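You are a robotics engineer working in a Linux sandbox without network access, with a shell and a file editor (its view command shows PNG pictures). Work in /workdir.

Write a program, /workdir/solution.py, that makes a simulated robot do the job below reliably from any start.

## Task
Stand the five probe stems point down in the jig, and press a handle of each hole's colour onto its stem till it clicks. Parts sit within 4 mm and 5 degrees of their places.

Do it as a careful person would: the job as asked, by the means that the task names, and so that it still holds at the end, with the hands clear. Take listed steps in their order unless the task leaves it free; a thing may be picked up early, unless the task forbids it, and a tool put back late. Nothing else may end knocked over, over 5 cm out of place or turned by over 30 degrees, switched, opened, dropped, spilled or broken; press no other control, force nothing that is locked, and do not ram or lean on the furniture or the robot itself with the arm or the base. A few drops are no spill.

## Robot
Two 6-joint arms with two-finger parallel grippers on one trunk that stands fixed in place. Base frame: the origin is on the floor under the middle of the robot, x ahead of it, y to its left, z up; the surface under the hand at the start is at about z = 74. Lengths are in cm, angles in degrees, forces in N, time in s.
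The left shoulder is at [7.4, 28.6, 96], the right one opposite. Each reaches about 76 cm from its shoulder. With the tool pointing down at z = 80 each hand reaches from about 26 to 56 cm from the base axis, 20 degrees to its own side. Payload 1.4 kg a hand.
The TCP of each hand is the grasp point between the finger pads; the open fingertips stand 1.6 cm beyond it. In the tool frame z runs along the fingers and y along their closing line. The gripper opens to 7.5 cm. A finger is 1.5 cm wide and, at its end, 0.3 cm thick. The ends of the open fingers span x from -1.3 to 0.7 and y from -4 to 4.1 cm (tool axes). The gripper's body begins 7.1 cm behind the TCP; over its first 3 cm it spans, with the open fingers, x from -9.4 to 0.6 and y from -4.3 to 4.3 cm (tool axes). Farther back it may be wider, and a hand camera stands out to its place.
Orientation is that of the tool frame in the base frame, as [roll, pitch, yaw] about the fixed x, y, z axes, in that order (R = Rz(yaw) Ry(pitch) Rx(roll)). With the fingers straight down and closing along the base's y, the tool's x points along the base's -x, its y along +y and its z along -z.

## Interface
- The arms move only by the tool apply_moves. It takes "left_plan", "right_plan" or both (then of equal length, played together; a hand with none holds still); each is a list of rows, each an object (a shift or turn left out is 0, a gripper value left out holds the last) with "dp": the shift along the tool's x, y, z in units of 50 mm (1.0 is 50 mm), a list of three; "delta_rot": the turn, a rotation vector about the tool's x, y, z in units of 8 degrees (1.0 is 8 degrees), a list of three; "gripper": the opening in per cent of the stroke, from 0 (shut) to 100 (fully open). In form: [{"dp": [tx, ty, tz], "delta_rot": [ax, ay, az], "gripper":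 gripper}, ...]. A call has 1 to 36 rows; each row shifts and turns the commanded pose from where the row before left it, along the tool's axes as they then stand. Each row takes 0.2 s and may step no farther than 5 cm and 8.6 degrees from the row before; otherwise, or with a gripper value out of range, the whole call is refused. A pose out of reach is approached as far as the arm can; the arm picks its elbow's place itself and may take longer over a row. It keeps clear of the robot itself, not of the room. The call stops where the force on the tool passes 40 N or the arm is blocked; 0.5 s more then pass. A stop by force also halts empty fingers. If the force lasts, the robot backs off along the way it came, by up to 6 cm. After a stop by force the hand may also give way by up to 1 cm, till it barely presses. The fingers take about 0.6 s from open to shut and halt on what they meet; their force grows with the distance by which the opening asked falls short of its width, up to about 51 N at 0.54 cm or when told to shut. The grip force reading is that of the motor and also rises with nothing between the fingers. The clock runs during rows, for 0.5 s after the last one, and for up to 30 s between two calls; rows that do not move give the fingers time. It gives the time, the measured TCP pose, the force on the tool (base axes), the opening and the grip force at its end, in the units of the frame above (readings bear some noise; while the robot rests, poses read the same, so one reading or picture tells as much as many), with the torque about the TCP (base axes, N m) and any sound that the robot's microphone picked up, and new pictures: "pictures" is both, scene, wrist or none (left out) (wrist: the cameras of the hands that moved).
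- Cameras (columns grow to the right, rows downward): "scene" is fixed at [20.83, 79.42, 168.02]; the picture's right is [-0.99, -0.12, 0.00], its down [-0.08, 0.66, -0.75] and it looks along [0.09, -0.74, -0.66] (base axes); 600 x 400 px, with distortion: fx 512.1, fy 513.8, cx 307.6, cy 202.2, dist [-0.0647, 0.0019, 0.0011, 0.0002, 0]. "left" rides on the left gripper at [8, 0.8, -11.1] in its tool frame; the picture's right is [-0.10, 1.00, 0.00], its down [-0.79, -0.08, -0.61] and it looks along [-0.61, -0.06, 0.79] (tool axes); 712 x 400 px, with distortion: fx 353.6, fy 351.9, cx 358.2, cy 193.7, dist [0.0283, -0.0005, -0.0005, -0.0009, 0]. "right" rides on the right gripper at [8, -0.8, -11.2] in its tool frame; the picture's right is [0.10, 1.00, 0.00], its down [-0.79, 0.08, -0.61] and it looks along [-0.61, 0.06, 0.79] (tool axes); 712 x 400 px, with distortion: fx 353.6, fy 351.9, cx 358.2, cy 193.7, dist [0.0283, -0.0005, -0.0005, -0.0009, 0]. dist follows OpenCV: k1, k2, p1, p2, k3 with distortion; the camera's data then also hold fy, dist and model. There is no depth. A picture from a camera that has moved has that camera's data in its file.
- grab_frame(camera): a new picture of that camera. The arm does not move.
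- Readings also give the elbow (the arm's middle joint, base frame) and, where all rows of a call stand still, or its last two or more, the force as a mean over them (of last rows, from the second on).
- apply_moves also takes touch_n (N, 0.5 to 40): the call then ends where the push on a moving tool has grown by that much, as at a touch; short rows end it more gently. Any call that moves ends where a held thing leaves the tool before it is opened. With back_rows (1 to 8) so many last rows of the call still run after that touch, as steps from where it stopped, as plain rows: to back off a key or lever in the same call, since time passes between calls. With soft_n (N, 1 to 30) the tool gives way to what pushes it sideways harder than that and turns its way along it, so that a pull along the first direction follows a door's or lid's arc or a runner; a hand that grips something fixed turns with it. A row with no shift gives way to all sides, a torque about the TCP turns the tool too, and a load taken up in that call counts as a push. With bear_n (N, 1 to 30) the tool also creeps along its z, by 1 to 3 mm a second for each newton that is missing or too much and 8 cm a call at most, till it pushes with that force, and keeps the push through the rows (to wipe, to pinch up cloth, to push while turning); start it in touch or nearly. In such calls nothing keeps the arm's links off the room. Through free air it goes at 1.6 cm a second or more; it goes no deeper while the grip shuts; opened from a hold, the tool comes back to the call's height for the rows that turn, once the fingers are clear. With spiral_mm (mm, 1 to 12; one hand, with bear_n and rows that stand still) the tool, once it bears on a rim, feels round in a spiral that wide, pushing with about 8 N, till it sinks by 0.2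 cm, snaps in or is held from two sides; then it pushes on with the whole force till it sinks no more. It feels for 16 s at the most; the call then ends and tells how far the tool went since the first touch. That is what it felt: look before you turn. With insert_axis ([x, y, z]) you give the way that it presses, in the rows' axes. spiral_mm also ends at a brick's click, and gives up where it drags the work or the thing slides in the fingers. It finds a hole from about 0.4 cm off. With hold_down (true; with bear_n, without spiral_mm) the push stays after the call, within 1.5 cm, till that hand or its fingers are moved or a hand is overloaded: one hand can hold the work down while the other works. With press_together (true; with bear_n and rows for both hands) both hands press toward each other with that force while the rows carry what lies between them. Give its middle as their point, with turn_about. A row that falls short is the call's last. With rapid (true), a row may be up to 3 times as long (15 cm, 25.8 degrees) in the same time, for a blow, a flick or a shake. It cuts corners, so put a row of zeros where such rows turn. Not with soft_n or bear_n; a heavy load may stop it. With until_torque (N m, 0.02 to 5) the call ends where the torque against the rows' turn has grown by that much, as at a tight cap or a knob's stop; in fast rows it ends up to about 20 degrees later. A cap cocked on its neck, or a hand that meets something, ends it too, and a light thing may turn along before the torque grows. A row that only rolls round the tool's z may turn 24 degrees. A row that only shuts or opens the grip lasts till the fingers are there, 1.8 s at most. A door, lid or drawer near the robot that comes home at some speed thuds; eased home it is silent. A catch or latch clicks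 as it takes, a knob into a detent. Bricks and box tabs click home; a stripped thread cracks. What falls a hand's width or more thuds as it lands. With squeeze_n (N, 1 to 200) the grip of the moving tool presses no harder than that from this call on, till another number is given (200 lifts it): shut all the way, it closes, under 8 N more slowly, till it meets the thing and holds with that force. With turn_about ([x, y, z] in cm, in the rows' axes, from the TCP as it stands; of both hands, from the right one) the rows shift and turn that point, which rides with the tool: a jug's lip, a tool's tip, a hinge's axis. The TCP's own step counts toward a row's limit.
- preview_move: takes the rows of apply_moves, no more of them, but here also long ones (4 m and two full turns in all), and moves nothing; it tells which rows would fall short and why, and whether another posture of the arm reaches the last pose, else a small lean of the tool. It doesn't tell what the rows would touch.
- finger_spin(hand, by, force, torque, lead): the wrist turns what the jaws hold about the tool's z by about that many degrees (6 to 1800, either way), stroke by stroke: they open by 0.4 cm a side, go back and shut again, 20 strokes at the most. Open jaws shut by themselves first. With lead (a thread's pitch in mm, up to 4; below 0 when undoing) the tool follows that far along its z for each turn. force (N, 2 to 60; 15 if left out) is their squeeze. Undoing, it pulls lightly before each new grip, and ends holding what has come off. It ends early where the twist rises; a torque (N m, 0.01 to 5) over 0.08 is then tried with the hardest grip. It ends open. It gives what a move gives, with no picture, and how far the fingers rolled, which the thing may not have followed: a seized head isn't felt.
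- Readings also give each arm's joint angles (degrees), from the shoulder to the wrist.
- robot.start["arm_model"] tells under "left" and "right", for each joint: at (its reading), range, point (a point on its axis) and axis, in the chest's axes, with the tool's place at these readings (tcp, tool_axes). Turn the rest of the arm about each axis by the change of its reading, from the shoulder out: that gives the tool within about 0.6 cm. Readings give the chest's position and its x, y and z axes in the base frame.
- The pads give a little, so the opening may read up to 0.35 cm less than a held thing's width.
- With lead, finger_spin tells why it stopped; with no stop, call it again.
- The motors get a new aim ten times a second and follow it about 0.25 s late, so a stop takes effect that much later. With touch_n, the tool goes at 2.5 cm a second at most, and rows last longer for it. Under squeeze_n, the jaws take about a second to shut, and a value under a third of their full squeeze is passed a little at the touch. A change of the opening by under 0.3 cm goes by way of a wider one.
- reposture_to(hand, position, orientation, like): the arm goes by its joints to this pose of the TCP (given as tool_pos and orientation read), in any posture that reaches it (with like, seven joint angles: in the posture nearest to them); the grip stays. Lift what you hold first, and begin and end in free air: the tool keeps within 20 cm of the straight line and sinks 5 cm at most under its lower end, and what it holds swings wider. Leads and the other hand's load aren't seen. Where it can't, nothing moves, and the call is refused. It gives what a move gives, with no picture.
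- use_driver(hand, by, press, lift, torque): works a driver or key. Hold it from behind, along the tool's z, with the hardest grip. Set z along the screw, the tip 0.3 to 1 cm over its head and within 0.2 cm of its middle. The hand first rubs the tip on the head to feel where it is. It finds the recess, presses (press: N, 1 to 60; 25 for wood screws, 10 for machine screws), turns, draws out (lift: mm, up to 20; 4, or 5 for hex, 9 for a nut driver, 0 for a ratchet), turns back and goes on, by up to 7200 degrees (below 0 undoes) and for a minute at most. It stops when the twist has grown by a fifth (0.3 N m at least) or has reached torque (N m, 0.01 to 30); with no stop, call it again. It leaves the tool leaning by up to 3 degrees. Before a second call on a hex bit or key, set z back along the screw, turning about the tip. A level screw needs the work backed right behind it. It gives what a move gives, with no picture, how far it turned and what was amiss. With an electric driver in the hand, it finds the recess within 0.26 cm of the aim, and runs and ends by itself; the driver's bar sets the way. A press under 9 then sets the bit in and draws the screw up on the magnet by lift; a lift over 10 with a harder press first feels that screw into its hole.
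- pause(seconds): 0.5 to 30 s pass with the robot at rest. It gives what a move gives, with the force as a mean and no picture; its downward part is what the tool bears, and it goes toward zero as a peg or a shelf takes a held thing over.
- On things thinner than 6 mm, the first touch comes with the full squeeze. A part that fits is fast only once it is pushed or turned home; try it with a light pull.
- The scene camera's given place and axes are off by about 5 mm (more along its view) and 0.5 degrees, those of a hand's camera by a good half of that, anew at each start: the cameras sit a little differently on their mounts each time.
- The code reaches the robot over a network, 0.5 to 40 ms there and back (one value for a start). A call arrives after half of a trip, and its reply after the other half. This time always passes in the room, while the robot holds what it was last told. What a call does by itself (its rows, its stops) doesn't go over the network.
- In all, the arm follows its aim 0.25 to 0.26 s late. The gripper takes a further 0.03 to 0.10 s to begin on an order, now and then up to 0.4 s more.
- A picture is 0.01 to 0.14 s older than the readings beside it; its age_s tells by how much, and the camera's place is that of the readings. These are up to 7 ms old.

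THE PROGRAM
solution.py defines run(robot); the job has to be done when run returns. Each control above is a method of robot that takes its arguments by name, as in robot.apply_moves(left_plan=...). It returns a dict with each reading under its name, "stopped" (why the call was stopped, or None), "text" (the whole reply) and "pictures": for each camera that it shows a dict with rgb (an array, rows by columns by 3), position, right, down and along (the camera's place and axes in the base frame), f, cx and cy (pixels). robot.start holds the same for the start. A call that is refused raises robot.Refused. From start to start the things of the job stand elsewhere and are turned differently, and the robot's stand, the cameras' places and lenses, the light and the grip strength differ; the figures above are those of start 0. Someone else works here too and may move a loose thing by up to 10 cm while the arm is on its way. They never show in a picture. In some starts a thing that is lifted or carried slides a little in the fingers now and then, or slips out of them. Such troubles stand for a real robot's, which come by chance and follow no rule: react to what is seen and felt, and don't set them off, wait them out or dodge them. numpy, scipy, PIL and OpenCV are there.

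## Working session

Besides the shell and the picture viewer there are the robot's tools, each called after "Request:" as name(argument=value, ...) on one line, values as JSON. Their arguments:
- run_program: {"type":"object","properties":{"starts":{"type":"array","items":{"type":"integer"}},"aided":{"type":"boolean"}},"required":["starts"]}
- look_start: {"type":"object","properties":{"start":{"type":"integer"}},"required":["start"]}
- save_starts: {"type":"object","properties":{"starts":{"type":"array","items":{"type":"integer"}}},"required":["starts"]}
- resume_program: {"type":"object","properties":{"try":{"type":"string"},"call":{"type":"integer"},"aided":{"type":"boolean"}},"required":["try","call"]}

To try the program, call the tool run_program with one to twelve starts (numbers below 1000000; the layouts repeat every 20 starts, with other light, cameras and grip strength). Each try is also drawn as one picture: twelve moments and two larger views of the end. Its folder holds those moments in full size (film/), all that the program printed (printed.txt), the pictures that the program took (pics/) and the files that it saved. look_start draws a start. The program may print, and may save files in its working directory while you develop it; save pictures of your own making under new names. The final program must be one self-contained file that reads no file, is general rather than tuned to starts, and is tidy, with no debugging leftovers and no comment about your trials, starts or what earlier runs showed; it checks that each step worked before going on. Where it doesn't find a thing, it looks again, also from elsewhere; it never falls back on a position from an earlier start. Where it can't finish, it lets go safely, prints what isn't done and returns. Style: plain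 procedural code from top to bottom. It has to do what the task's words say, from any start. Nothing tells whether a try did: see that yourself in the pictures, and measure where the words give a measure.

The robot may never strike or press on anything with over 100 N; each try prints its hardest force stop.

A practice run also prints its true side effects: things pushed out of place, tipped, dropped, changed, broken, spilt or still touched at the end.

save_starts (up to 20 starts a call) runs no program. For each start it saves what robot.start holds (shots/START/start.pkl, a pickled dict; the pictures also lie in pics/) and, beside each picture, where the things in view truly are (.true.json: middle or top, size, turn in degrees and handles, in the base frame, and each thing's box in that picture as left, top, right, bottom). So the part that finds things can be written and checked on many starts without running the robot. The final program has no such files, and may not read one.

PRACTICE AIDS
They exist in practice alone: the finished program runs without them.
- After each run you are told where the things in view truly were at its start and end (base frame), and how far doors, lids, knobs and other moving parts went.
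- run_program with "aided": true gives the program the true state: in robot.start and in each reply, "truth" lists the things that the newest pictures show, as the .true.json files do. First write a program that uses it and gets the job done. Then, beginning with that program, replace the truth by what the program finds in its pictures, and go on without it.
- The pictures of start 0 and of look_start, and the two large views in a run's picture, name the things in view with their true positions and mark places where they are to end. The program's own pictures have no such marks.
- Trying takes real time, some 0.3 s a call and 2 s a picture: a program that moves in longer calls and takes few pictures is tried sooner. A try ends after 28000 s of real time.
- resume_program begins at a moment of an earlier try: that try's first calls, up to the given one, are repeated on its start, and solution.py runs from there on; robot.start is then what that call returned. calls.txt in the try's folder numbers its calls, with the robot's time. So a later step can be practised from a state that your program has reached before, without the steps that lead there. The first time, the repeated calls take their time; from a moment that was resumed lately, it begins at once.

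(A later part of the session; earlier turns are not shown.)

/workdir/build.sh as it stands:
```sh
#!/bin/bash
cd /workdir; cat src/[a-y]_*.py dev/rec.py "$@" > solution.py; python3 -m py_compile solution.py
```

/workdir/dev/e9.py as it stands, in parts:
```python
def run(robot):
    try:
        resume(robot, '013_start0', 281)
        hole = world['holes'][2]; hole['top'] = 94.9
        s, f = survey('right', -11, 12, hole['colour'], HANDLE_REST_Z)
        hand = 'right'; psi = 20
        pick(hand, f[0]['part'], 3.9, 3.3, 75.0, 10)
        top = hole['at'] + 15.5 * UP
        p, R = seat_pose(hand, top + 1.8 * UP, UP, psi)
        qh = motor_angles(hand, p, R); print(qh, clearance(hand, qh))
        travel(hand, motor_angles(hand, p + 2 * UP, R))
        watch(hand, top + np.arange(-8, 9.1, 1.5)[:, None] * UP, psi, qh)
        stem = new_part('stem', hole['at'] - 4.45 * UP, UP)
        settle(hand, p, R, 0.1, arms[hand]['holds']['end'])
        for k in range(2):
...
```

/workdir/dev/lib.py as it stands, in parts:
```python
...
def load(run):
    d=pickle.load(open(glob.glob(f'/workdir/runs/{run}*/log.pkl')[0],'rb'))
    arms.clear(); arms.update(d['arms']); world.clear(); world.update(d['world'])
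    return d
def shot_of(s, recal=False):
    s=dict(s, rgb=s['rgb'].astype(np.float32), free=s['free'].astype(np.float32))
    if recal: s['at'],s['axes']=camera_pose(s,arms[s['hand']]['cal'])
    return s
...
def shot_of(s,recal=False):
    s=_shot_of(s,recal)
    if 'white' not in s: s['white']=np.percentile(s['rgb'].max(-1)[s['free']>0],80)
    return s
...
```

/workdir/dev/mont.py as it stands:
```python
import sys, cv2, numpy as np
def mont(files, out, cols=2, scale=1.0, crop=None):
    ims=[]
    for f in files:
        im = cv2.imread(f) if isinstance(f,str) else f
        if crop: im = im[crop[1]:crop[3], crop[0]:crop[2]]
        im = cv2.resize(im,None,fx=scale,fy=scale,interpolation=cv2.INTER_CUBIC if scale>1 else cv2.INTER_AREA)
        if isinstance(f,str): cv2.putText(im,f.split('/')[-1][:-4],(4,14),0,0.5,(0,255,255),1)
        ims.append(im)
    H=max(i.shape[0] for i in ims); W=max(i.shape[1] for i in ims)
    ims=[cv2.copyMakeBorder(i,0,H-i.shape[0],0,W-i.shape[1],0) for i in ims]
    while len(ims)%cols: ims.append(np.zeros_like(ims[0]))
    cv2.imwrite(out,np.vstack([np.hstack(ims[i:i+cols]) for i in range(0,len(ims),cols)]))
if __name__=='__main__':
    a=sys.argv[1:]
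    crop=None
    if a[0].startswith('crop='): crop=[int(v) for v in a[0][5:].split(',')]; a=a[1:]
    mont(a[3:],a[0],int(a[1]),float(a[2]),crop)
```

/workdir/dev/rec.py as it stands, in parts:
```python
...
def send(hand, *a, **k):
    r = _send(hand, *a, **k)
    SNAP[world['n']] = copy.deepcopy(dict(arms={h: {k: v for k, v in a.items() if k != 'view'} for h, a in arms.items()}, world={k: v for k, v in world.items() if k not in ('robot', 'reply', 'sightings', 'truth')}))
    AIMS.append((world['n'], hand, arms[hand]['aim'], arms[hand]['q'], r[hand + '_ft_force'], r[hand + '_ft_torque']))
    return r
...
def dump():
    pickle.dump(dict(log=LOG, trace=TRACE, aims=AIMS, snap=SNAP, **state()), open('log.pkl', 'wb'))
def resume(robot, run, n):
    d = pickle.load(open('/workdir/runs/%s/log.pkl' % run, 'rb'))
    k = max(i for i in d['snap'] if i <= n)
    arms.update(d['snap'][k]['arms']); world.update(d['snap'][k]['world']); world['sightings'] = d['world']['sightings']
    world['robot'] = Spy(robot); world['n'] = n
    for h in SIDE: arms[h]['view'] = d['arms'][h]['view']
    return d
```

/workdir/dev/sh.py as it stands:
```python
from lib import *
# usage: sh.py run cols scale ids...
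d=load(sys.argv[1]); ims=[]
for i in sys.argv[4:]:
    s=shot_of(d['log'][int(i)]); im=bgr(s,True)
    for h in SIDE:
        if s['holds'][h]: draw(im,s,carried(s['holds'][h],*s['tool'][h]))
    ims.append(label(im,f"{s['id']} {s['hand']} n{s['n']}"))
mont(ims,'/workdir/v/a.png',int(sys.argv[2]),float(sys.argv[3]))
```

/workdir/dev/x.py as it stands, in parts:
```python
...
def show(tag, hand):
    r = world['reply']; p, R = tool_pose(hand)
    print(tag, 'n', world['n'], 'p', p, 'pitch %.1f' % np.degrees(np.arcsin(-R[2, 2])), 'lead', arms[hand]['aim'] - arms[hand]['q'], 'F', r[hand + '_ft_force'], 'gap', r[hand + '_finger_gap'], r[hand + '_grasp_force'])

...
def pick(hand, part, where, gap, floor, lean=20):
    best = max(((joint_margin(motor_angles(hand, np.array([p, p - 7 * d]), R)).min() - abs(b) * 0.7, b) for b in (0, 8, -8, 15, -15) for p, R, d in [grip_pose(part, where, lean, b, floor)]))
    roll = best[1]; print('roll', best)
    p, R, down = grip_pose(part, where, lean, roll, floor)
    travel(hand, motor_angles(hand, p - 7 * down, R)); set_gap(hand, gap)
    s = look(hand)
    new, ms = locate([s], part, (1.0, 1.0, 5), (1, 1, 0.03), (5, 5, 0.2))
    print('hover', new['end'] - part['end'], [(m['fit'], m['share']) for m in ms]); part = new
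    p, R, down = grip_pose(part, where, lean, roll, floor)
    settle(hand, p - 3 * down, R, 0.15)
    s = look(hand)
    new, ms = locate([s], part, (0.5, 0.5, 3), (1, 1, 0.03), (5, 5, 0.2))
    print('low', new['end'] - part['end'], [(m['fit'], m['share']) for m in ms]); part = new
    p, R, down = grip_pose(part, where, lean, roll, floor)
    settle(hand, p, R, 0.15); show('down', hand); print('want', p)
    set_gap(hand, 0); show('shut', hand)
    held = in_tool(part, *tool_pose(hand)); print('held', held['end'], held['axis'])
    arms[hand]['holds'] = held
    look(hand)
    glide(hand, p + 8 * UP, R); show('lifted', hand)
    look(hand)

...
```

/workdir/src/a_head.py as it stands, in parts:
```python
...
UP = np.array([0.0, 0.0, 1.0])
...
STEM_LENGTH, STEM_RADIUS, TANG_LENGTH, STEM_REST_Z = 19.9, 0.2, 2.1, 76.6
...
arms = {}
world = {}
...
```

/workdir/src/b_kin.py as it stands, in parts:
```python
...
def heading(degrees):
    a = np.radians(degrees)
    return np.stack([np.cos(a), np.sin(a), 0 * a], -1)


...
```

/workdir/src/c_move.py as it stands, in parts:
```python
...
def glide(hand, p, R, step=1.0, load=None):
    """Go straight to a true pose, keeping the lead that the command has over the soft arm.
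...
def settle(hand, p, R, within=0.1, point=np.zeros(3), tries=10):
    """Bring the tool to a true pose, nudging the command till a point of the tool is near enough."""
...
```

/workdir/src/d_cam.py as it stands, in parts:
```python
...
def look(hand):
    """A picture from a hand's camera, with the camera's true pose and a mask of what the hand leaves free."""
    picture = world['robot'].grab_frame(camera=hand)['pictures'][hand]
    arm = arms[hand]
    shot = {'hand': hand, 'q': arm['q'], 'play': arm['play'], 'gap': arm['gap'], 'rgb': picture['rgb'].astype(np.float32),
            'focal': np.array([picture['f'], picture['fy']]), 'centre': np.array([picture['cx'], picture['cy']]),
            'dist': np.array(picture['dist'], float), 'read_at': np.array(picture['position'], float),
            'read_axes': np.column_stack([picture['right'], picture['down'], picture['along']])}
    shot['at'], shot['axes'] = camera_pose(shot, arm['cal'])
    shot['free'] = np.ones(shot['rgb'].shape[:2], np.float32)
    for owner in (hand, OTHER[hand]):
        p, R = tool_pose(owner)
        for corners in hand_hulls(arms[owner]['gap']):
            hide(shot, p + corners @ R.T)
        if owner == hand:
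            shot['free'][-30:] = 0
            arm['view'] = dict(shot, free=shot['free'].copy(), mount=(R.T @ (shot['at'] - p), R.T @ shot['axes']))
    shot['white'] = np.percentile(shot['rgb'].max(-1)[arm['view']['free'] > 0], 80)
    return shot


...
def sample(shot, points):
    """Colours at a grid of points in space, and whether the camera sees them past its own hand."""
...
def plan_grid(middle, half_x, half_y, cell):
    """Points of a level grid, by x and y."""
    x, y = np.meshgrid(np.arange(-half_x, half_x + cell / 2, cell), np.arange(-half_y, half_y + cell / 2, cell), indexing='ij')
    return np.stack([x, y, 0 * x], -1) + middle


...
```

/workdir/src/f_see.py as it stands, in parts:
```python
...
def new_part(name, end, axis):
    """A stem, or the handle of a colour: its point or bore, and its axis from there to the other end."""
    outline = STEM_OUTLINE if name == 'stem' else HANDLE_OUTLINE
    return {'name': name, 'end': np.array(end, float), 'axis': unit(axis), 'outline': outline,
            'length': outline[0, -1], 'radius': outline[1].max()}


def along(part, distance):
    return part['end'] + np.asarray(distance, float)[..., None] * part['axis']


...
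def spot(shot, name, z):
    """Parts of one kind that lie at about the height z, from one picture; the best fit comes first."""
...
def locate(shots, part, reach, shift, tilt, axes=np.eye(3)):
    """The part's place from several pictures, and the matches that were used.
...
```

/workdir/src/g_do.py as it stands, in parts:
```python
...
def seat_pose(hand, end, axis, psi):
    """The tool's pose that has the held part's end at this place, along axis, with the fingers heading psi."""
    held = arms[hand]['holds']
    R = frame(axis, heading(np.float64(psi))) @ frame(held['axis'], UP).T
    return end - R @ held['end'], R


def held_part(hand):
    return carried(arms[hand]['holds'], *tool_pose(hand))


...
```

```bash
cd /workdir && sed 's/np.float32//g' runs/017_start0/printed.txt | cut -c1-250 | head -30; ls runs/017_start0/pics | head -40
```

```text
roll (np.float64(19.762443716760224), -15)
hover [ 0.02 -0.2  -0.  ] [((0.7809453), (1.0))]
low [-0.    0.15  0.  ] [((0.8499264), (1.0))]
down n 304 p [38.54  6.43 77.48] pitch 72.2 lead [-0.19  1.13 -0.88  0.83  0.73 -0.06] F [-2.3, -3.8, 0.5] gap 3.26 0.0
want [38.53  6.52 77.16]
shut n 305 p [38.88  6.31 78.04] pitch 70.7 lead [-0.24  1.43 -0.44  0.33 -0.75 -0.02] F [-0.8, -0.4, 2.2] gap 0.0 39.3
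held [3.1  0.53 2.92] [-0.98  0.   -0.19]
lifted n 307 p [38.3   6.01 84.29] pitch 72.3 lead [-0.16 -1.4  -1.37  0.63 -0.64  0.04] F [1.0, -0.3, -3.7] gap 0.0 38.7
[ 28.56  -6.65 140.98 -36.09  98.41   2.11] 0.5801501064451242
   watch left 1414 [ -70.   38.   20. -105.] 1.0 [19.85 46.65 60.58 41.52 37.66 61.9 ]
stem top [ 0.06 -0.02 15.14] [ 0.   -0.01  1.  ] [('right', (0.38643458), (0.13133915)), ('left', (0.47131094), (1.0000002))]
seen [-0.03 -0.05  2.12] [0. 0. 1.] held [3.1  0.53 2.92] [-0.98  0.   -0.19] []
   truth {'centre': [47.9, -10.0, 84.9], 'yaw': -153.0, 'tilt': 1}
   truth {'centre': [40.2, 6.3, 75.7], 'yaw': 103.0, 'tilt': 90}
stem top [ 0.09 -0.14 15.03] [ 0.01 -0.02  1.  ] [('right', (0.44473642), (0.28941944)), ('left', (0.46330515), (1.0000001))]
seen [0.02 0.14 1.38] [0.01 0.   1.  ] held [3.1  0.53 2.92] [-0.98  0.   -0.19] []
   truth {'centre': [47.9, -10.0, 84.9], 'yaw': -153.0, 'tilt': 1}
   truth {'centre': [40.2, 6.3, 75.7], 'yaw': 103.0, 'tilt': 90}
HOVER at call 337
   push 338 deep -0.83 force 0.0 off [-0.14  0.01] tilt [-0.07 -0.14] lead [ 0.28  0.79  0.03 -0.25  0.57  0.28] F [ 0.  -0.1  2.7]
   truth {'centre': [40.2, 6.3, 75.7], 'yaw': 103.0, 'tilt': 90}
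   push 340 deep 0.09 force 0.0 off [-0.2  -0.12] tilt [0.47 0.18] lead [ 0.29  0.9   0.12 -0.94  0.46  0.23] F [-0.4 -0.7  3. ]
   truth {'centre': [40.2, 6.3, 75.7], 'yaw': 103.0, 'tilt': 90}
   push 342 deep 0.91 force 0.0 off [-0.09 -0.05] tilt [0.18 0.06] lead [ 0.19  0.77  0.21 -0.71  0.25  0.13] F [ 0.2 -0.5  4. ]
   truth {'centre': [40.2, 6.3, 75.7], 'yaw': 103.0, 'tilt': 90}
   push 344 deep 1.57 force 0.0 off [-0.16  0.02] tilt [0.17 0.05] lead [ 0.01  1.    0.31 -0.93 -0.36  0.06] F [ 1.1 -1.9  3.3]
   truth {'centre': [40.2, 6.3, 75.7], 'yaw': 103.0, 'tilt': 90}
   push 346 deep 2.38 force 0.0 off [-0.23  0.14] tilt [ 0.28 -0.01] lead [-0.17  1.01  0.19 -0.89 -0.03  0.01] F [0.1 1.8 3.7]
   truth {'centre': [40.2, 6.3, 75.7], 'yaw': 103.0, 'tilt': 90}
   push 348 deep 3.26 force 0.0 off [-0.19  0.08] tilt [0.45 0.12] lead [-0.49  0.93  0.33 -1.11  0.33 -0.06] F [0.3 1.4 3.7]
322_right.json
322_right.png
325_right.json
325_right.png
333_right.json
333_right.png
345_right.json
345_right.png
348_right.json
348_right.png
361_right.json
361_right.png
362_left.json
362_left.png
374_right.json
374_right.png
375_left.json
375_left.png
380_left.json
380_left.png
382_left.json
382_left.png
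384_left.json
384_left.png
386_left.json
386_left.png
388_left.json
388_left.png
390_left.json
390_left.png
392_left.json
392_left.png
395_left.json
395_left.png
397_left.json
397_left.png
399_left.json
399_left.png
401_left.json
401_left.png
```

```bash
cd /workdir && python3 - <<'E'
import cv2,sys
sys.path.insert(0,'dev')
from mont import mont
mont([cv2.imread(f'runs/017_start0/pics/{n}_right.png') for n in (325,333,345,348)],'v/a.png',2,1)
E
grep -n "" runs/017_start0/calls.txt | sed -n 300,312p | cut -c1-200
```

```text
300:300 373.0 s apply_moves
301:301 373.9 s apply_moves
302:302 374.9 s apply_moves
303:303 375.8 s apply_moves
304:304 376.9 s apply_moves
305:305 378.5 s apply_moves
306:306 378.5 s grab_frame
307:307 381.1 s apply_moves
308:308 381.1 s grab_frame
309:309 386.0 s apply_moves
310:310 390.7 s apply_moves
311:311 392.1 s apply_moves
312:312 393.0 s apply_moves
```

View /workdir/v/a.png

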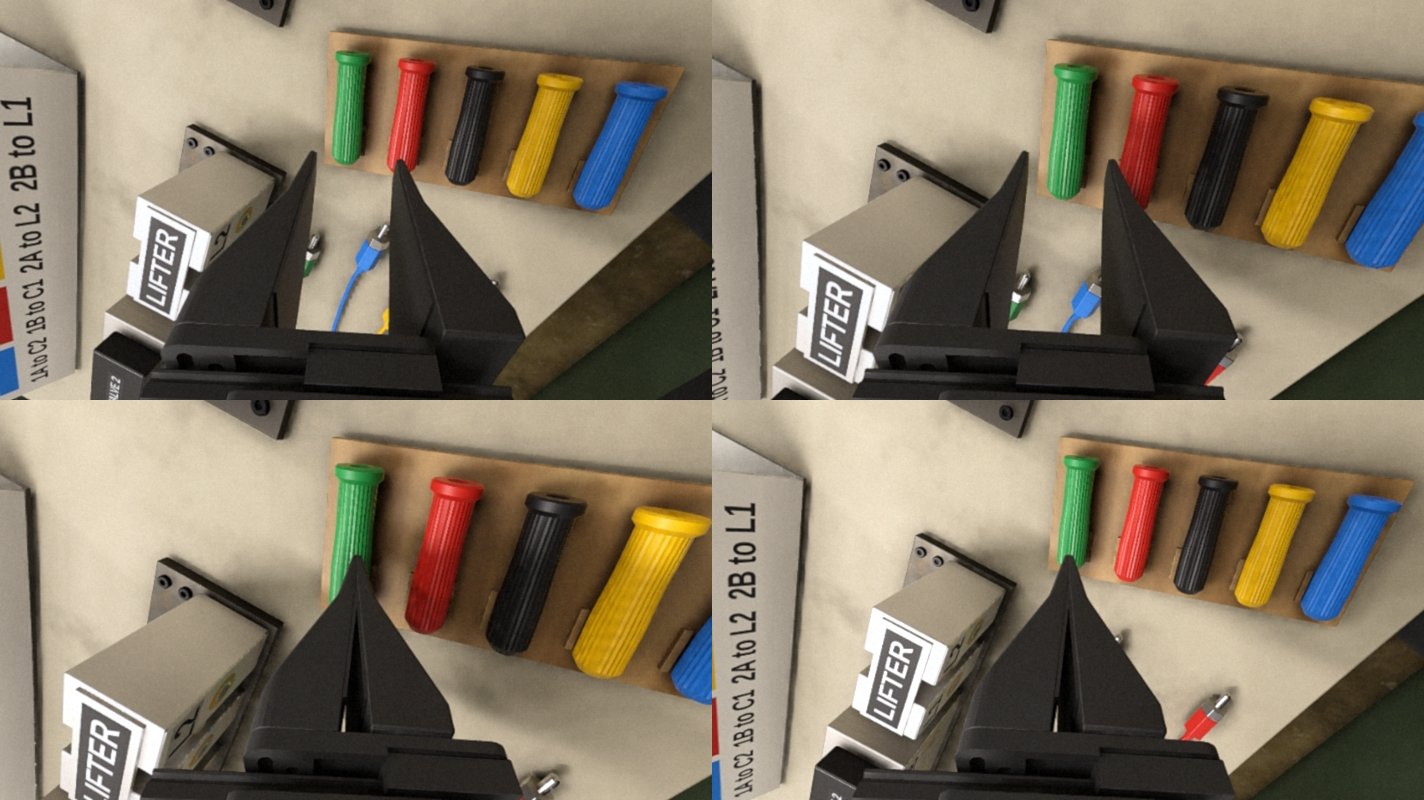

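```bash
cd /workdir/dev && cat > t13.py <<'E'
from lib import *
d=load('015'); ims=[]
for s in d['log']:
    s=shot_of(s); print(s['id'], s['at'], s['n'])
    ax=heading(np.float64(102)); c=np.array([36.0,5.2,75.0]); 
    f=spot(s,'red',75.7)
    if not f: continue
    part=f[0]['part']; print(part['end'],part['axis'],f[0]['fit'])
    pl=np.array([part['axis'],np.cross(UP,part['axis'])])
    g=along(part,3.3)-[0,0,0.7]+plan_grid(np.zeros(3),5,7,0.02)[...,:2]@pl
    v,_=sample(s,g); im=np.clip(v*1.3,0,255).astype(np.uint8)[...,::-1].copy()
    for k in range(8): cv2.line(im,(0,int((1.7+k)/0.02)),(20,int((1.7+k)/0.02)),(255,255,255),1); cv2.putText(im,str(k),(22,int((1.7+k)/0.02)+4),0,0.5,(255,255,255),1)
    ims.append(im)
mont(ims,'/workdir/v/a.png',2,1)
E
python3 t13.py
```

```text
0 [ 19.32   0.19 105.23] 284
[36.61  1.9  75.7 ] [-0.31  0.95  0.  ] 0.67222995
1 [34.99  1.16 97.15] 287
[36.58  1.77 75.7 ] [-0.3   0.95  0.  ] 0.85462147
2 [36.07  1.77 92.85] 298
[36.6   1.81 75.7 ] [-0.3   0.95  0.  ] 0.87280285
3 [37.15  1.94 90.12] 310
[36.68  1.56 75.7 ] [-0.31  0.95  0.  ] 0.92965776
```

View /workdir/v/a.png

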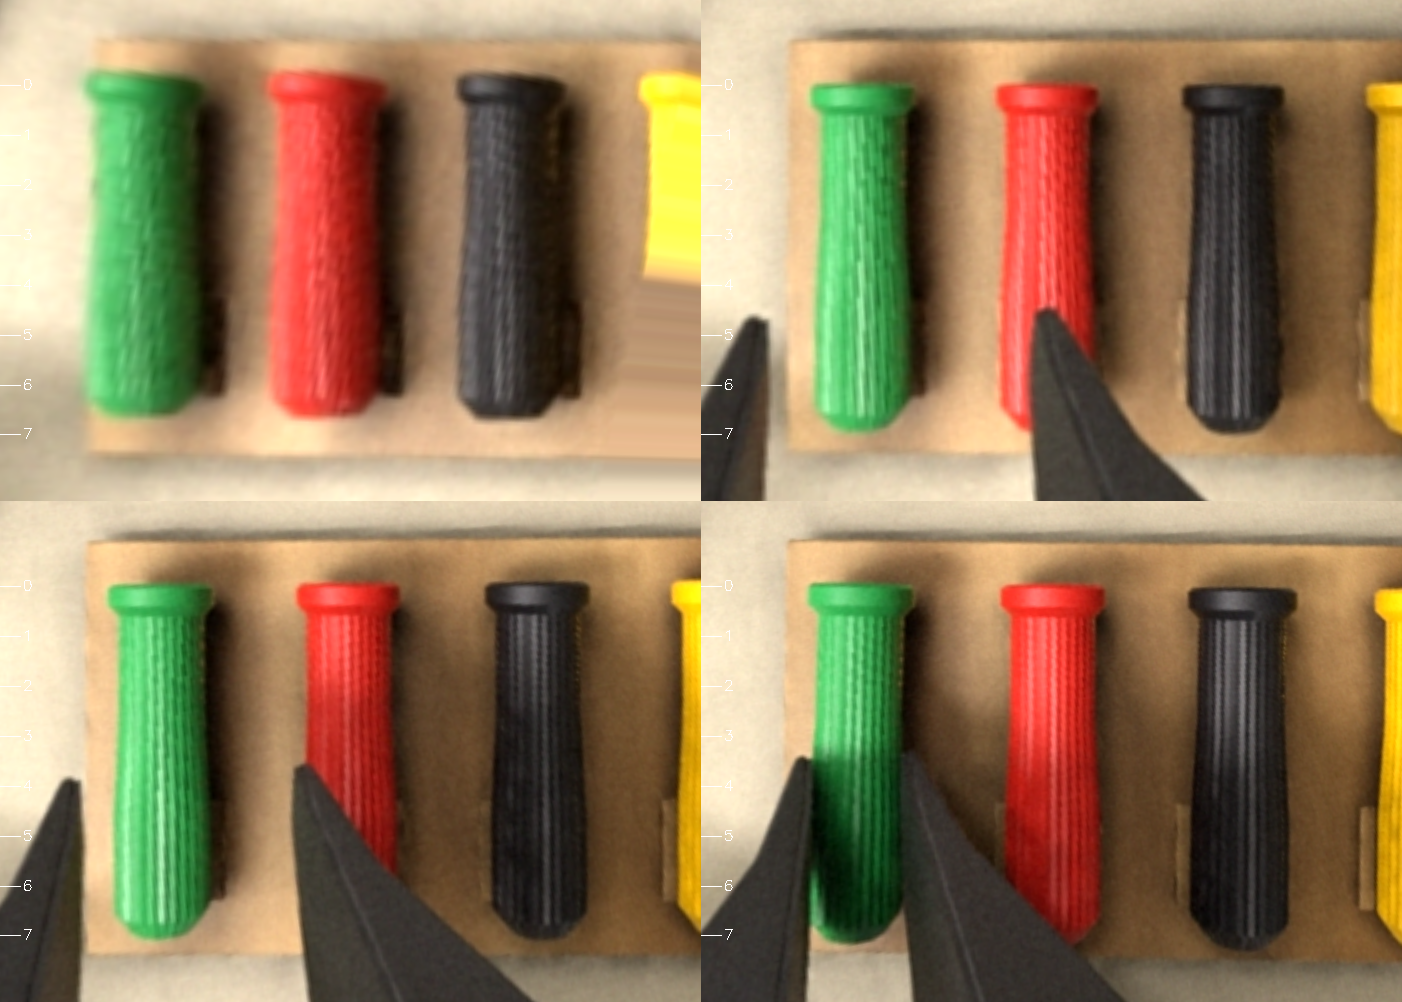

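```bash
cd /workdir && python3 - <<'E'
s=open('dev/e9.py').read()
s=s.replace("3.9, 3.3, 75.0, 10)","3.0, 3.3, 74.8, 0)")
open('dev/e9.py','w').write(s)
s=open('dev/x.py').read()
s=s.replace("- abs(b) * 0.7","- abs(b) * 3")
s=s.replace("settle(hand, p, R, 0.15); show('down', hand)","glide(hand, p, R); show('down', hand)")
open('dev/x.py','w').write(s)
s=open('dev/rec.py').read()
s=s.replace("'sightings', 'truth')","'sightings', 'truth', 'spy')")
open('dev/rec.py','w').write(s)
E
./build.sh dev/x.py dev/e9.py
```

```text
(no output)
```

Request:
resume_program(try="013_start0", call=281, aided=true)

```text
start 0: the program ran to its end; ended at 415 s after 65 calls; force stops 0; side effects: none; picture: runs/018_start0/film.png
truly, at the start (base frame, cm): probe stem middle [23.5, -21.4, 76.6], turned 90.0 degrees; probe stem middle [27.1, -21.6, 76.6], turned 90.0 degrees; probe stem middle [30.7, -21.8, 76.6], turned 90.0 degrees; probe stem middle [34.3, -21.4, 76.6], turned 90.0 degrees; probe stem middle [37.9, -21.6, 76.6], turned 90.0 degrees; red handle middle [36.0, 5.2, 75.7], turned 102.0 degrees; yellow handle middle [29.2, 2.9, 75.7], turned 102.0 degrees; green handle middle [39.4, 6.4, 75.7], turned 102.0 degrees; blue handle middle [25.8, 1.8, 75.7], turned 102.0 degrees; black handle middle [32.6, 4.1, 75.7], turned 102.0 degrees; handle board middle [32.6, 4.1, 74.5], turned -71.0 degrees; red hose plug middle [25.2, 14.9, 74.7], turned 90.0 degrees; blue hose plug middle [33.8, 14.9, 74.7], turned 90.0 degrees; stem rest middle [30.7, -21.6, 75.4], turned -90.0 degrees; yellow hose plug middle [29.5, 18.9, 74.7], turned 90.0 degrees; green hose plug middle [38.1, 18.9, 74.7], turned 90.0 degrees
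truly, at the end (base frame, cm): probe stem middle [47.9, -9.9, 84.9], turned -152.0 degrees; probe stem middle [37.8, -21.6, 76.6], turned 23.0 degrees; red handle middle [36.0, 5.2, 75.7], turned 102.0 degrees; yellow handle middle [29.2, 2.9, 75.7], turned 103.0 degrees; green handle middle [47.8, -9.7, 95.7], turned -158.0 degrees; blue handle middle [25.8, 1.7, 75.7], turned 103.0 degrees; black handle middle [32.6, 4.0, 75.7], turned 103.0 degrees; leaflet middle [69.1, -14.6, 87.3], turned -103.0 degrees; stem rest middle [30.6, -21.6, 75.4], turned -90.0 degrees; handle board middle [32.6, 4.1, 74.5], turned -71.0 degrees; blue hose plug middle [33.8, 14.9, 74.7], turned 90.0 degrees; green hose plug middle [38.1, 18.9, 74.7], turned 90.0 degrees; yellow hose plug middle [29.5, 18.9, 74.7], turned 90.0 degrees; red hose plug middle [25.2, 14.9, 74.7], turned 90.0 degrees; hose chart middle [68.9, 35.0, 87.3], turned -90.0 degrees
e 2.0 off [-0.08 -0.06] tilt [ 0.4  -0.14] lead [-0.37 -0.02  0.37  6.34  0.51  0.22] F [ 0.3  1.6 -1.2]
   truth {'centre': [47.7, -10.0, 96.3], 'yaw': -158.0, 'tilt': 4}
   push 331 deep 2.08 force 1.6 off [-0.09 -0.06] tilt [ 0.52 -0.17] lead [-0.36  1.85  0.6   3.85  0.47 -0.19] F [-1.1 -0.6  5.2]
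   truth {'centre': [47.7, -10.0, 96.2], 'yaw': -158.0, 'tilt': 3}
   push 333 deep 2.33 force 2.8 off [ 0.03 -0.03] tilt [ 0.23 -0.33] lead [-0.38  1.65  0.9   6.22  0.39 -0.54] F [-0.4 -0.2  7.4]
   truth {'centre': [47.8, -10.0, 95.9], 'yaw': -158.0, 'tilt': 3}
   push 335 deep 2.48 force 4.0 off [ 0.01 -0.04] tilt [ 0.41 -0.23] lead [-0.38  2.04  1.36  7.87  0.33 -0.97] F [-0.6 -1.1  6.9]
   truth {'centre': [47.8, -10.0, 95.8], 'yaw': -158.0, 'tilt': 3}
   SOUND 337 heard: snap
   push 337 deep 2.76 force 5.6 off [-0.09  0.2 ] tilt [ 0.64 -0.43] lead [-0.52  2.26  1.91 10.17  0.52 -1.67] F [1.3 0.5 8. ]
   truth {'centre': [47.7, -9.6, 95.7], 'yaw': -158.0, 'tilt': 3}
   push 339 deep 2.80 force 5.3 off [0.09 0.24] tilt [-0.82 -0.82] lead [-0.66  2.49  2.04 10.88  0.39 -1.87] F [-0.1  1.4  9.5]
   truth {'centre': [47.8, -9.6, 95.7], 'yaw': -158.0, 'tilt': 2}
   STOP 341 stopped in row 4 (right hand): the arm was blocked; the commanded pose is now the measured one
   push 341 deep 2.48 force 7.2 off [0.08 0.24] tilt [-0.94 -0.75] lead [0. 0. 0. 0. 0. 0.] F [ 0.4 -0.2  1.3]
   truth {'centre': [47.7, -9.6, 95.7], 'yaw': -158.0, 'tilt': 2}
(np.float64(2.4790269079648084), False)
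t: 412.5
left_tool_pos: [49.63, -1.89, 99.46]
left_orientation: [-124.6, -20.0, -164.1]
left_ft_force: [-0.4, 0.3, -0.1]
left_ft_torque: [0.01, 0.01, -0.01]
left_finger_gap: 7.51
left_grasp_force: 0.0
left_joint angles: [19.6, 45.6, 0.0, 61.2, 42.3, 38.5, 61.3]
left_elbow: [25.59, 23.02, 114.5]
right_tool_pos: [45.75, -10.13, 96.56]
right_orientation: [-12.0, 86.2, 8.4]
right_ft_force: [0.4, -0.2, 1.3]
right_ft_torque: [0.02, 0.08, 0.05]
right_finger_gap: 1.55
right_grasp_force: 51.0
right_joint angles: [30.4, 14.1, 0.0, 151.5, -79.4, 99.9, -1.5]
right_elbow: [13.29, -25.7, 121.61]
right joints allow a turn about the tool's z of: [70.0, -80.0]
chest position: [-0.01, 0.01, 95.99]
chest axes: [[1.0, 0.0, 0.0], [0.0, 1.0, 0.0], [0.0, 0.0, 1.0]]
stops so far: 1
stopped in row 4 (right hand): the arm was blocked; the commanded pose is now the measured one
   truth {'centre': [47.7, -9.6, 95.7], 'yaw': -158.0, 'tilt': 2}
   truth {'centre': [47.8, -9.7, 95.7], 'yaw': -158.0, 'tilt': 1}
```

```bash
cd /workdir && sed 's/np.float32//g' runs/018_start0/printed.txt | cut -c1-250 | head -50; cd dev; python3 - <<'E'
from lib import *
d=load('018')
for s in d['log']: print(s['id'],s['hand'],s['n'])
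for n,kw,r in d['trace']:
    if n==337: print({k:v for k,v in r.items() if k!='text'})
E
```

```text
roll (np.float64(8.613801190870298), 0)
hover [ 0.12 -0.11 -0.  ] [((0.8833705), (0.9999999))]
low [ 0.03 -0.03 -0.  ] [((0.9391325), (1.0))]
down n 293 p [39.4   5.91 77.03] pitch 89.2 lead [-0.46  1.63  0.13 -0.46  0.49  0.65] F [-0.8, 0.9, 1.7] gap 3.26 0.1
want [39.26  5.72 76.4 ]
shut n 294 p [39.41  5.87 77.01] pitch 89.2 lead [-0.48  1.6   0.11 -0.43  0.26  0.54] F [-3.5, -4.6, 2.7] gap 1.59 51.6
held [3.11 0.21 1.29] [-1.    0.    0.01]
lifted n 296 p [38.93  5.22 83.4 ] pitch 88.5 lead [-0.32 -0.66 -2.93  1.55  0.22  0.39] F [1.0, 0.3, -3.5] gap 1.59 51.5
[ 29.27   2.01 147.88 -63.06  99.24   0.69] 0.5807753717324073
   watch left 1312 [ -70.   38.   20. -105.] 1.0 [19.85 46.65 60.58 41.52 37.66 61.9 ]
stem top [ 0.01 -0.04 15.14] [ 0.   -0.01  1.  ] [('right', (0.33059695), (0.16693223)), ('left', (0.47530285), (1.0000002))]
seen [ 0.29 -0.08  2.04] [-0.   -0.05  1.  ] held [3.38 0.01 1.49] [-1.   -0.04 -0.  ] [('right', (0.52356905), (0.45556846)), ('left', (0.92034125), (0.7232989))]
   truth {'centre': [47.9, -10.0, 84.9], 'yaw': -153.0, 'tilt': 1}
   truth {'centre': [47.9, -10.1, 100.2], 'yaw': -158.0, 'tilt': 2}
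stem top [ 0.06 -0.1  15.06] [ 0.   -0.02  1.  ] [('right', (0.3086279), (0.2500568)), ('left', (0.4648309), (1.0000002))]
seen [-0.03  0.02  1.54] [ 0. -0.  1.] held [3.35 0.02 1.53] [-1.   -0.04 -0.  ] [('right', (0.5493847), (0.45716113)), ('left', (0.937595), (0.70993567))]
   truth {'centre': [47.9, -10.0, 84.9], 'yaw': -153.0, 'tilt': 1}
   truth {'centre': [47.6, -9.9, 99.6], 'yaw': -158.0, 'tilt': 4}
HOVER at call 316
   push 317 deep -0.68 force 0.0 off [-0.11  0.02] tilt [0.25 0.36] lead [-0.42  0.52  0.33 -0.79 -0.47 -0.39] F [0.  1.4 2.7]
   truth {'centre': [47.6, -9.9, 98.8], 'yaw': -158.0, 'tilt': 4}
   push 319 deep 0.23 force 0.0 off [-0.18  0.04] tilt [0.57 0.53] lead [-0.59  0.86  0.4  -1.52 -0.38  0.53] F [-0.3  1.3  3.5]
   truth {'centre': [47.6, -9.8, 97.9], 'yaw': -158.0, 'tilt': 4}
   push 321 deep 0.93 force 0.0 off [-0.19 -0.03] tilt [0.05 0.15] lead [-0.56  1.02  0.04 -1.33 -0.12  0.58] F [-0.7  1.3  3.3]
   truth {'centre': [47.5, -9.9, 97.2], 'yaw': -158.0, 'tilt': 4}
   push 323 deep 1.28 force 0.0 off [0.05 0.04] tilt [-0.57 -0.19] lead [-0.57  1.   -0.01 -0.64  0.31  0.73] F [-1.3  0.7  4.4]
   truth {'centre': [47.7, -9.9, 96.8], 'yaw': -158.0, 'tilt': 4}
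   push 325 deep 1.37 force 0.0 off [0.1  0.06] tilt [-0.97 -0.57] lead [-0.54  1.1   0.43  0.4   0.35  0.66] F [-0.1  1.1  4. ]
   truth {'centre': [47.8, -9.9, 96.8], 'yaw': -158.0, 'tilt': 4}
   push 327 deep 1.58 force 1.0 off [ 0.07 -0.  ] tilt [-0.58 -0.46] lead [-0.45  0.06  0.31  4.21  0.47  0.53] F [ 0.3  2.2 -0.1]
   truth {'centre': [47.8, -10.0, 96.5], 'yaw': -158.0, 'tilt': 4}
   push 329 deep 1.97 force 2.0 off [-0.08 -0.06] tilt [ 0.4  -0.14] lead [-0.37 -0.02  0.37  6.34  0.51  0.22] F [ 0.3  1.6 -1.2]
   truth {'centre': [47.7, -10.0, 96.3], 'yaw': -158.0, 'tilt': 4}
   push 331 deep 2.08 force 1.6 off [-0.09 -0.06] tilt [ 0.52 -0.17] lead [-0.36  1.85  0.6   3.85  0.47 -0.19] F [-1.1 -0.6  5.2]
   truth {'centre': [47.7, -10.0, 96.2], 'yaw': -158.0, 'tilt': 3}
   push 333 deep 2.33 force 2.8 off [ 0.03 -0.03] tilt [ 0.23 -0.33] lead [-0.38  1.65  0.9   6.22  0.39 -0.54] F [-0.4 -0.2  7.4]
   truth {'centre': [47.8, -10.0, 95.9], 'yaw': -158.0, 'tilt': 3}
   push 335 deep 2.48 force 4.0 off [ 0.01 -0.04] tilt [ 0.41 -0.23] lead [-0.38  2.04  1.36  7.87  0.33 -0.97] F [-0.6 -1.1  6.9]
   truth {'centre': [47.8, -10.0, 95.8], 'yaw': -158.0, 'tilt': 3}
   SOUND 337 heard: snap
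   push 337 deep 2.76 force 5.6 off [-0.09  0.2 ] tilt [ 0.64 -0.43] lead [-0.52  2.26  1.91 10.17  0.52 -1.67] F [1.3 0.5 8. ]
   truth {'centre': [47.7, -9.6, 95.7], 'yaw': -158.0, 'tilt': 3}
   push 339 deep 2.80 force 5.3 off [0.09 0.24] tilt [-0.82 -0.82] lead [-0.66  2.49  2.04 10.88  0.39 -1.87] F [-0.1  1.4  9.5]
   truth {'centre': [47.8, -9.6, 95.7], 'yaw': -158.0, 'tilt': 2}
   STOP 341 stopped in row 4 (right hand): the arm was blocked; the commanded pose is now the measured one
   push 341 deep 2.48 force 7.2 off [0.08 0.24] tilt [-0.94 -0.75] lead [0. 0. 0. 0. 0. 0.] F [ 0.4 -0.2  1.3]
   truth {'centre': [47.7, -9.6, 95.7], 'yaw': -158.0, 'tilt': 2}
(np.float64(2.4790269079648084), False)
t: 412.5
left_tool_pos: [49.63, -1.89, 99.46]
0 right 284
1 right 287
2 right 292
3 right 295
4 right 297
5 right 304
6 left 305
7 right 315
8 left 316
9 left 318
10 left 320
11 left 322
12 left 324
13 left 326
14 left 328
15 left 330
16 left 332
17 left 334
18 left 336
19 left 338
20 left 340
21 left 342
22 left 344
23 left 346
{'stopped': None, 't': 409.4, 'left_tool_pos': [49.6, -1.93, 99.45], 'left_orientation': [-124.6, -20.1, -164.1], 'left_ft_force': [-4.6, 1.9, -0.9], 'left_ft_torque': [0.11, -0.03, 0.04], 'left_finger_gap': 7.51, 'left_grasp_force': 0.2, 'left_joint angles': [19.6, 45.6, 0.0, 61.2, 42.3, 38.5, 61.3], 'left_elbow': [25.59, 23.02, 114.5], 'right_tool_pos': [45.7, -10.13, 96.3], 'right_orientation': [-11.9, 87.8, 8.5], 'right_ft_force': [1.3, 0.5, 8.0], 'right_ft_torque': [0.31, 0.07, 0.04], 'right_finger_gap': 1.55, 'right_grasp_force': 51.1, 'right_joint angles': [30.4, 12.9, 0.0, 151.2, -76.3, 100.0, -0.8], 'right_elbow': [12.78, -25.98, 121.7], "right joints allow a turn about the tool's z of": [110.0, -110.0], 'chest position': [-0.02, 0.01, 95.99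], 'chest axes': [[1.0, 0.0, 0.0001], [0.0, 1.0, 0.0], [-0.0001, 0.0, 1.0]], 'heard': 'snap'}
```

```bash
cd /workdir/dev && python3 sh.py 018 2 1 4 7 8 12 18 23
```

```text
(no output)
```

View /workdir/v/a.png

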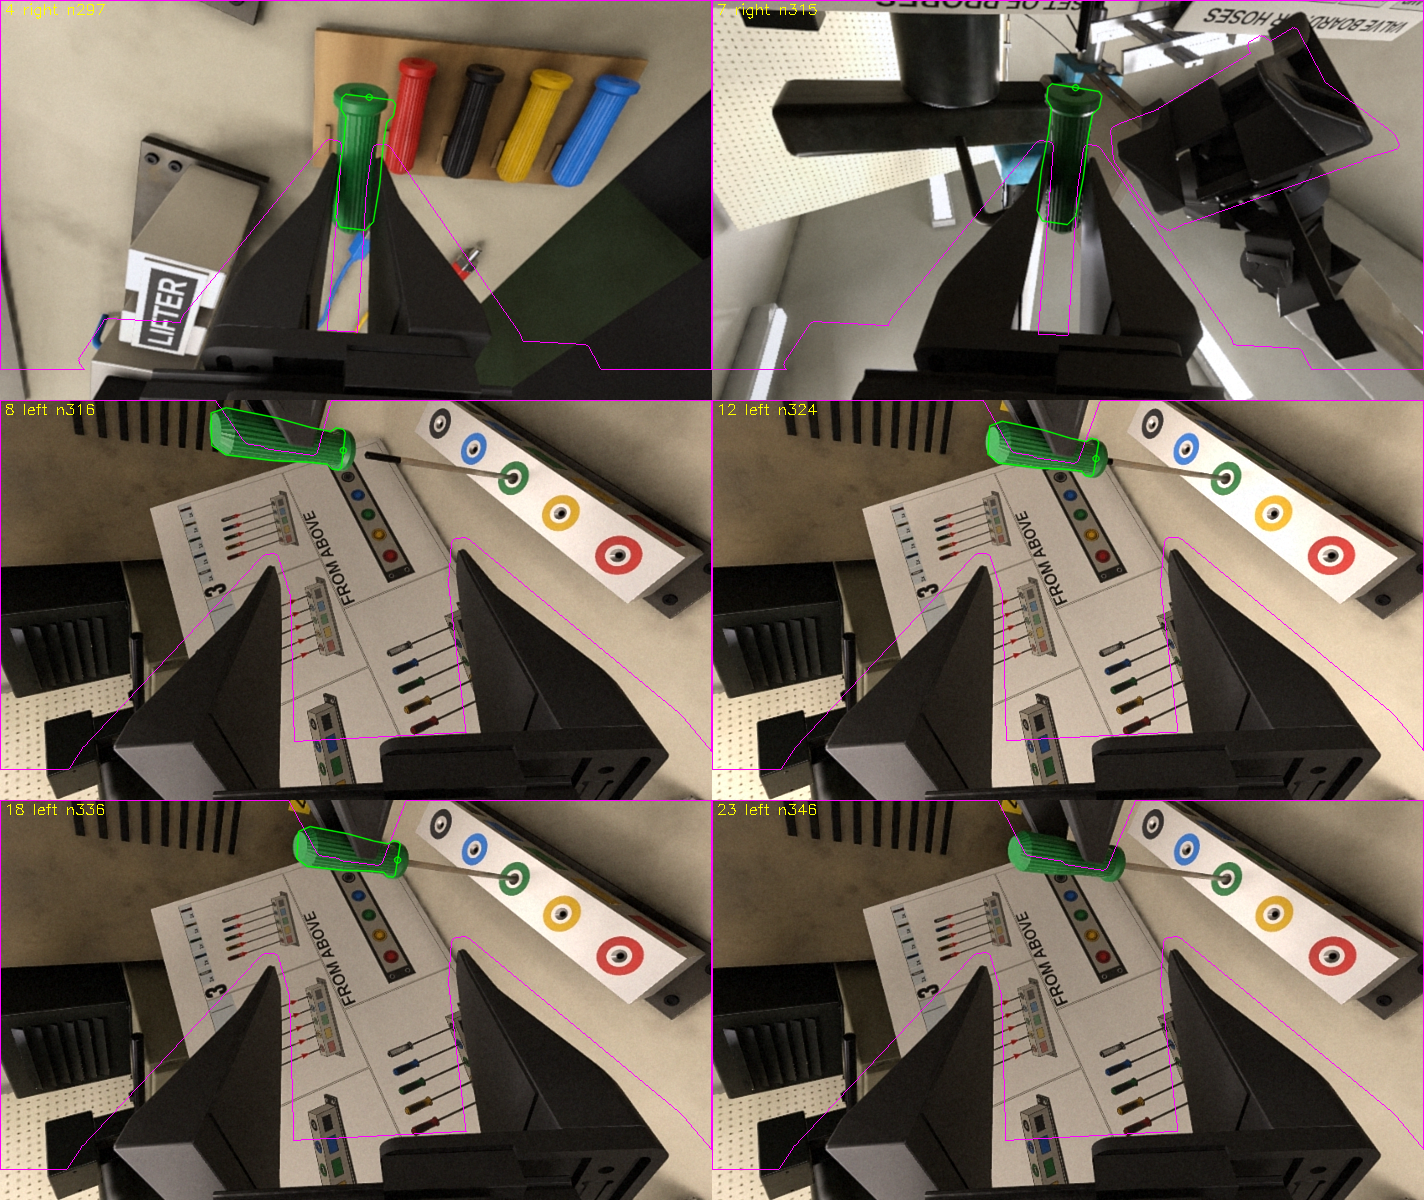

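```bash
cd /workdir && cat > dev/e10.py <<'E'
def run(robot):
    try:
        resume(robot, '018_start0', 316)
        hole = world['holes'][2]; hand = 'right'; psi = 20
        top = world['top']
        def rel():
            T = world['truth']
            st = min([t for t in T if t['name'] == 'probe stem'], key=lambda t: abs(t['centre'][2] - 85)); h = [t for t in T if t['name'] == 'green handle'][0]
            return 'stem %s t%d handle %s t%d' % (st['centre'], st['tilt'], h['centre'], h['tilt'])
        for off in ((0.25, 0), (0, 0.3), (-0.35, 0), (0, -0.4), (0.5, 0), (0, 0.55), (-0.65, 0), (0, -0.8)):
            s = look('left')
            stem, ms = locate([s], new_part('stem', hole['at'] - 4.45 * UP, top - hole['at'] + 4.45 * UP), (0.8, 0.5, 3), (0.1, 0.1, 0.2), (2, 2, 2))
            top = along(stem, STEM_LENGTH)
            mouth = top + np.r_[off, 0]
            settle(hand, *seat_pose(hand, mouth + 1.5 * UP, UP, psi), 0.08, arms[hand]['holds']['end'])
            look('left'); print('OFF', off, 'top', top - hole['at'], rel())
            deep = -1.5
            for k in range(4):
                glide(hand, *seat_pose(hand, mouth - min(deep + 0.6, 0.9) * UP, UP, psi), 0.35)
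                deep = (mouth - held_part(hand)['end'])[2]
                if k > 0: look('left')
                print('   deep %.2f' % deep, 'off', (held_part(hand)['end'] - top)[:2], 'F', arms[hand]['force'], rel())
            glide(hand, *seat_pose(hand, held_part(hand)['end'] + 3 * UP, UP, psi), 0.5)
    finally:
        dump()
E
./build.sh dev/x.py dev/e10.py
```

```text
(no output)
```

Request:
resume_program(try="018_start0", call=316, aided=true)

```text
start 0: the program crashed; ended at 396 s after 0 calls; force stops 0; side effects: pg green is still touched; picture: runs/019_start0/film.png
truly, at the start (base frame, cm): probe stem middle [23.5, -21.4, 76.6], turned 90.0 degrees; probe stem middle [27.1, -21.6, 76.6], turned 90.0 degrees; probe stem middle [30.7, -21.8, 76.6], turned 90.0 degrees; probe stem middle [34.3, -21.4, 76.6], turned 90.0 degrees; probe stem middle [37.9, -21.6, 76.6], turned 90.0 degrees; red handle middle [36.0, 5.2, 75.7], turned 102.0 degrees; yellow handle middle [29.2, 2.9, 75.7], turned 102.0 degrees; green handle middle [39.4, 6.4, 75.7], turned 102.0 degrees; blue handle middle [25.8, 1.8, 75.7], turned 102.0 degrees; black handle middle [32.6, 4.1, 75.7], turned 102.0 degrees; handle board middle [32.6, 4.1, 74.5], turned -71.0 degrees; red hose plug middle [25.2, 14.9, 74.7], turned 90.0 degrees; blue hose plug middle [33.8, 14.9, 74.7], turned 90.0 degrees; stem rest middle [30.7, -21.6, 75.4], turned -90.0 degrees; yellow hose plug middle [29.5, 18.9, 74.7], turned 90.0 degrees; green hose plug middle [38.1, 18.9, 74.7], turned 90.0 degrees
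truly, at the end (base frame, cm): probe stem middle [47.9, -10.0, 84.9], turned -153.0 degrees; probe stem middle [37.8, -21.6, 76.6], turned 23.0 degrees; red handle middle [36.0, 5.2, 75.7], turned 102.0 degrees; yellow handle middle [29.2, 2.9, 75.7], turned 103.0 degrees; green handle middle [47.7, -9.9, 99.7], turned -158.0 degrees; blue handle middle [25.8, 1.7, 75.7], turned 103.0 degrees; black handle middle [32.6, 4.0, 75.7], turned 103.0 degrees; leaflet middle [69.1, -14.6, 87.3], turned -103.0 degrees; handle board middle [32.6, 4.1, 74.5], turned -71.0 degrees; stem rest middle [30.6, -21.6, 75.4], turned -90.0 degrees; blue hose plug middle [33.8, 14.9, 74.7], turned 90.0 degrees; green hose plug middle [38.1, 18.9, 74.7], turned 90.0 degrees; yellow hose plug middle [29.5, 18.9, 74.7], turned 90.0 degrees; red hose plug middle [25.2, 14.9, 74.7], turned 90.0 degrees; hose chart middle [68.9, 35.0, 87.3], turned -90.0 degrees
Traceback (most recent call last):
  File "solution.py", line 904, in run
    top = world['top']
          ~~~~~^^^^^^^
KeyError: 'top'
```

```bash
cd /workdir && sed -i "s/top = world\['top'\]/top = hole['at'] + np.array([0.06, -0.1, 15.06])/" dev/e10.py && ./build.sh dev/x.py dev/e10.py && tail -28 solution.py
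```

```text
def watch(hand, points, psi, q):
    eye = OTHER[hand]
    travel(eye, watching_postures(eye, points, psi - 90 * SIDE[hand], q)[0][0])
def run(robot):
    try:
        resume(robot, '018_start0', 316)
        hole = world['holes'][2]; hand = 'right'; psi = 20
        top = hole['at'] + np.array([0.06, -0.1, 15.06])
        def rel():
            T = world['truth']
            st = min([t for t in T if t['name'] == 'probe stem'], key=lambda t: abs(t['centre'][2] - 85)); h = [t for t in T if t['name'] == 'green handle'][0]
            return 'stem %s t%d handle %s t%d' % (st['centre'], st['tilt'], h['centre'], h['tilt'])
        for off in ((0.25, 0), (0, 0.3), (-0.35, 0), (0, -0.4), (0.5, 0), (0, 0.55), (-0.65, 0), (0, -0.8)):
            s = look('left')
            stem, ms = locate([s], new_part('stem', hole['at'] - 4.45 * UP, top - hole['at'] + 4.45 * UP), (0.8, 0.5, 3), (0.1, 0.1, 0.2), (2, 2, 2))
            top = along(stem, STEM_LENGTH)
            mouth = top + np.r_[off, 0]
            settle(hand, *seat_pose(hand, mouth + 1.5 * UP, UP, psi), 0.08, arms[hand]['holds']['end'])
            look('left'); print('OFF', off, 'top', top - hole['at'], rel())
            deep = -1.5
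            for k in range(4):
                glide(hand, *seat_pose(hand, mouth - min(deep + 0.6, 0.9) * UP, UP, psi), 0.35)
                deep = (mouth - held_part(hand)['end'])[2]
                if k > 0: look('left')
                print('   deep %.2f' % deep, 'off', (held_part(hand)['end'] - top)[:2], 'F', arms[hand]['force'], rel())
            glide(hand, *seat_pose(hand, held_part(hand)['end'] + 3 * UP, UP, psi), 0.5)
    finally:
        dump()
```

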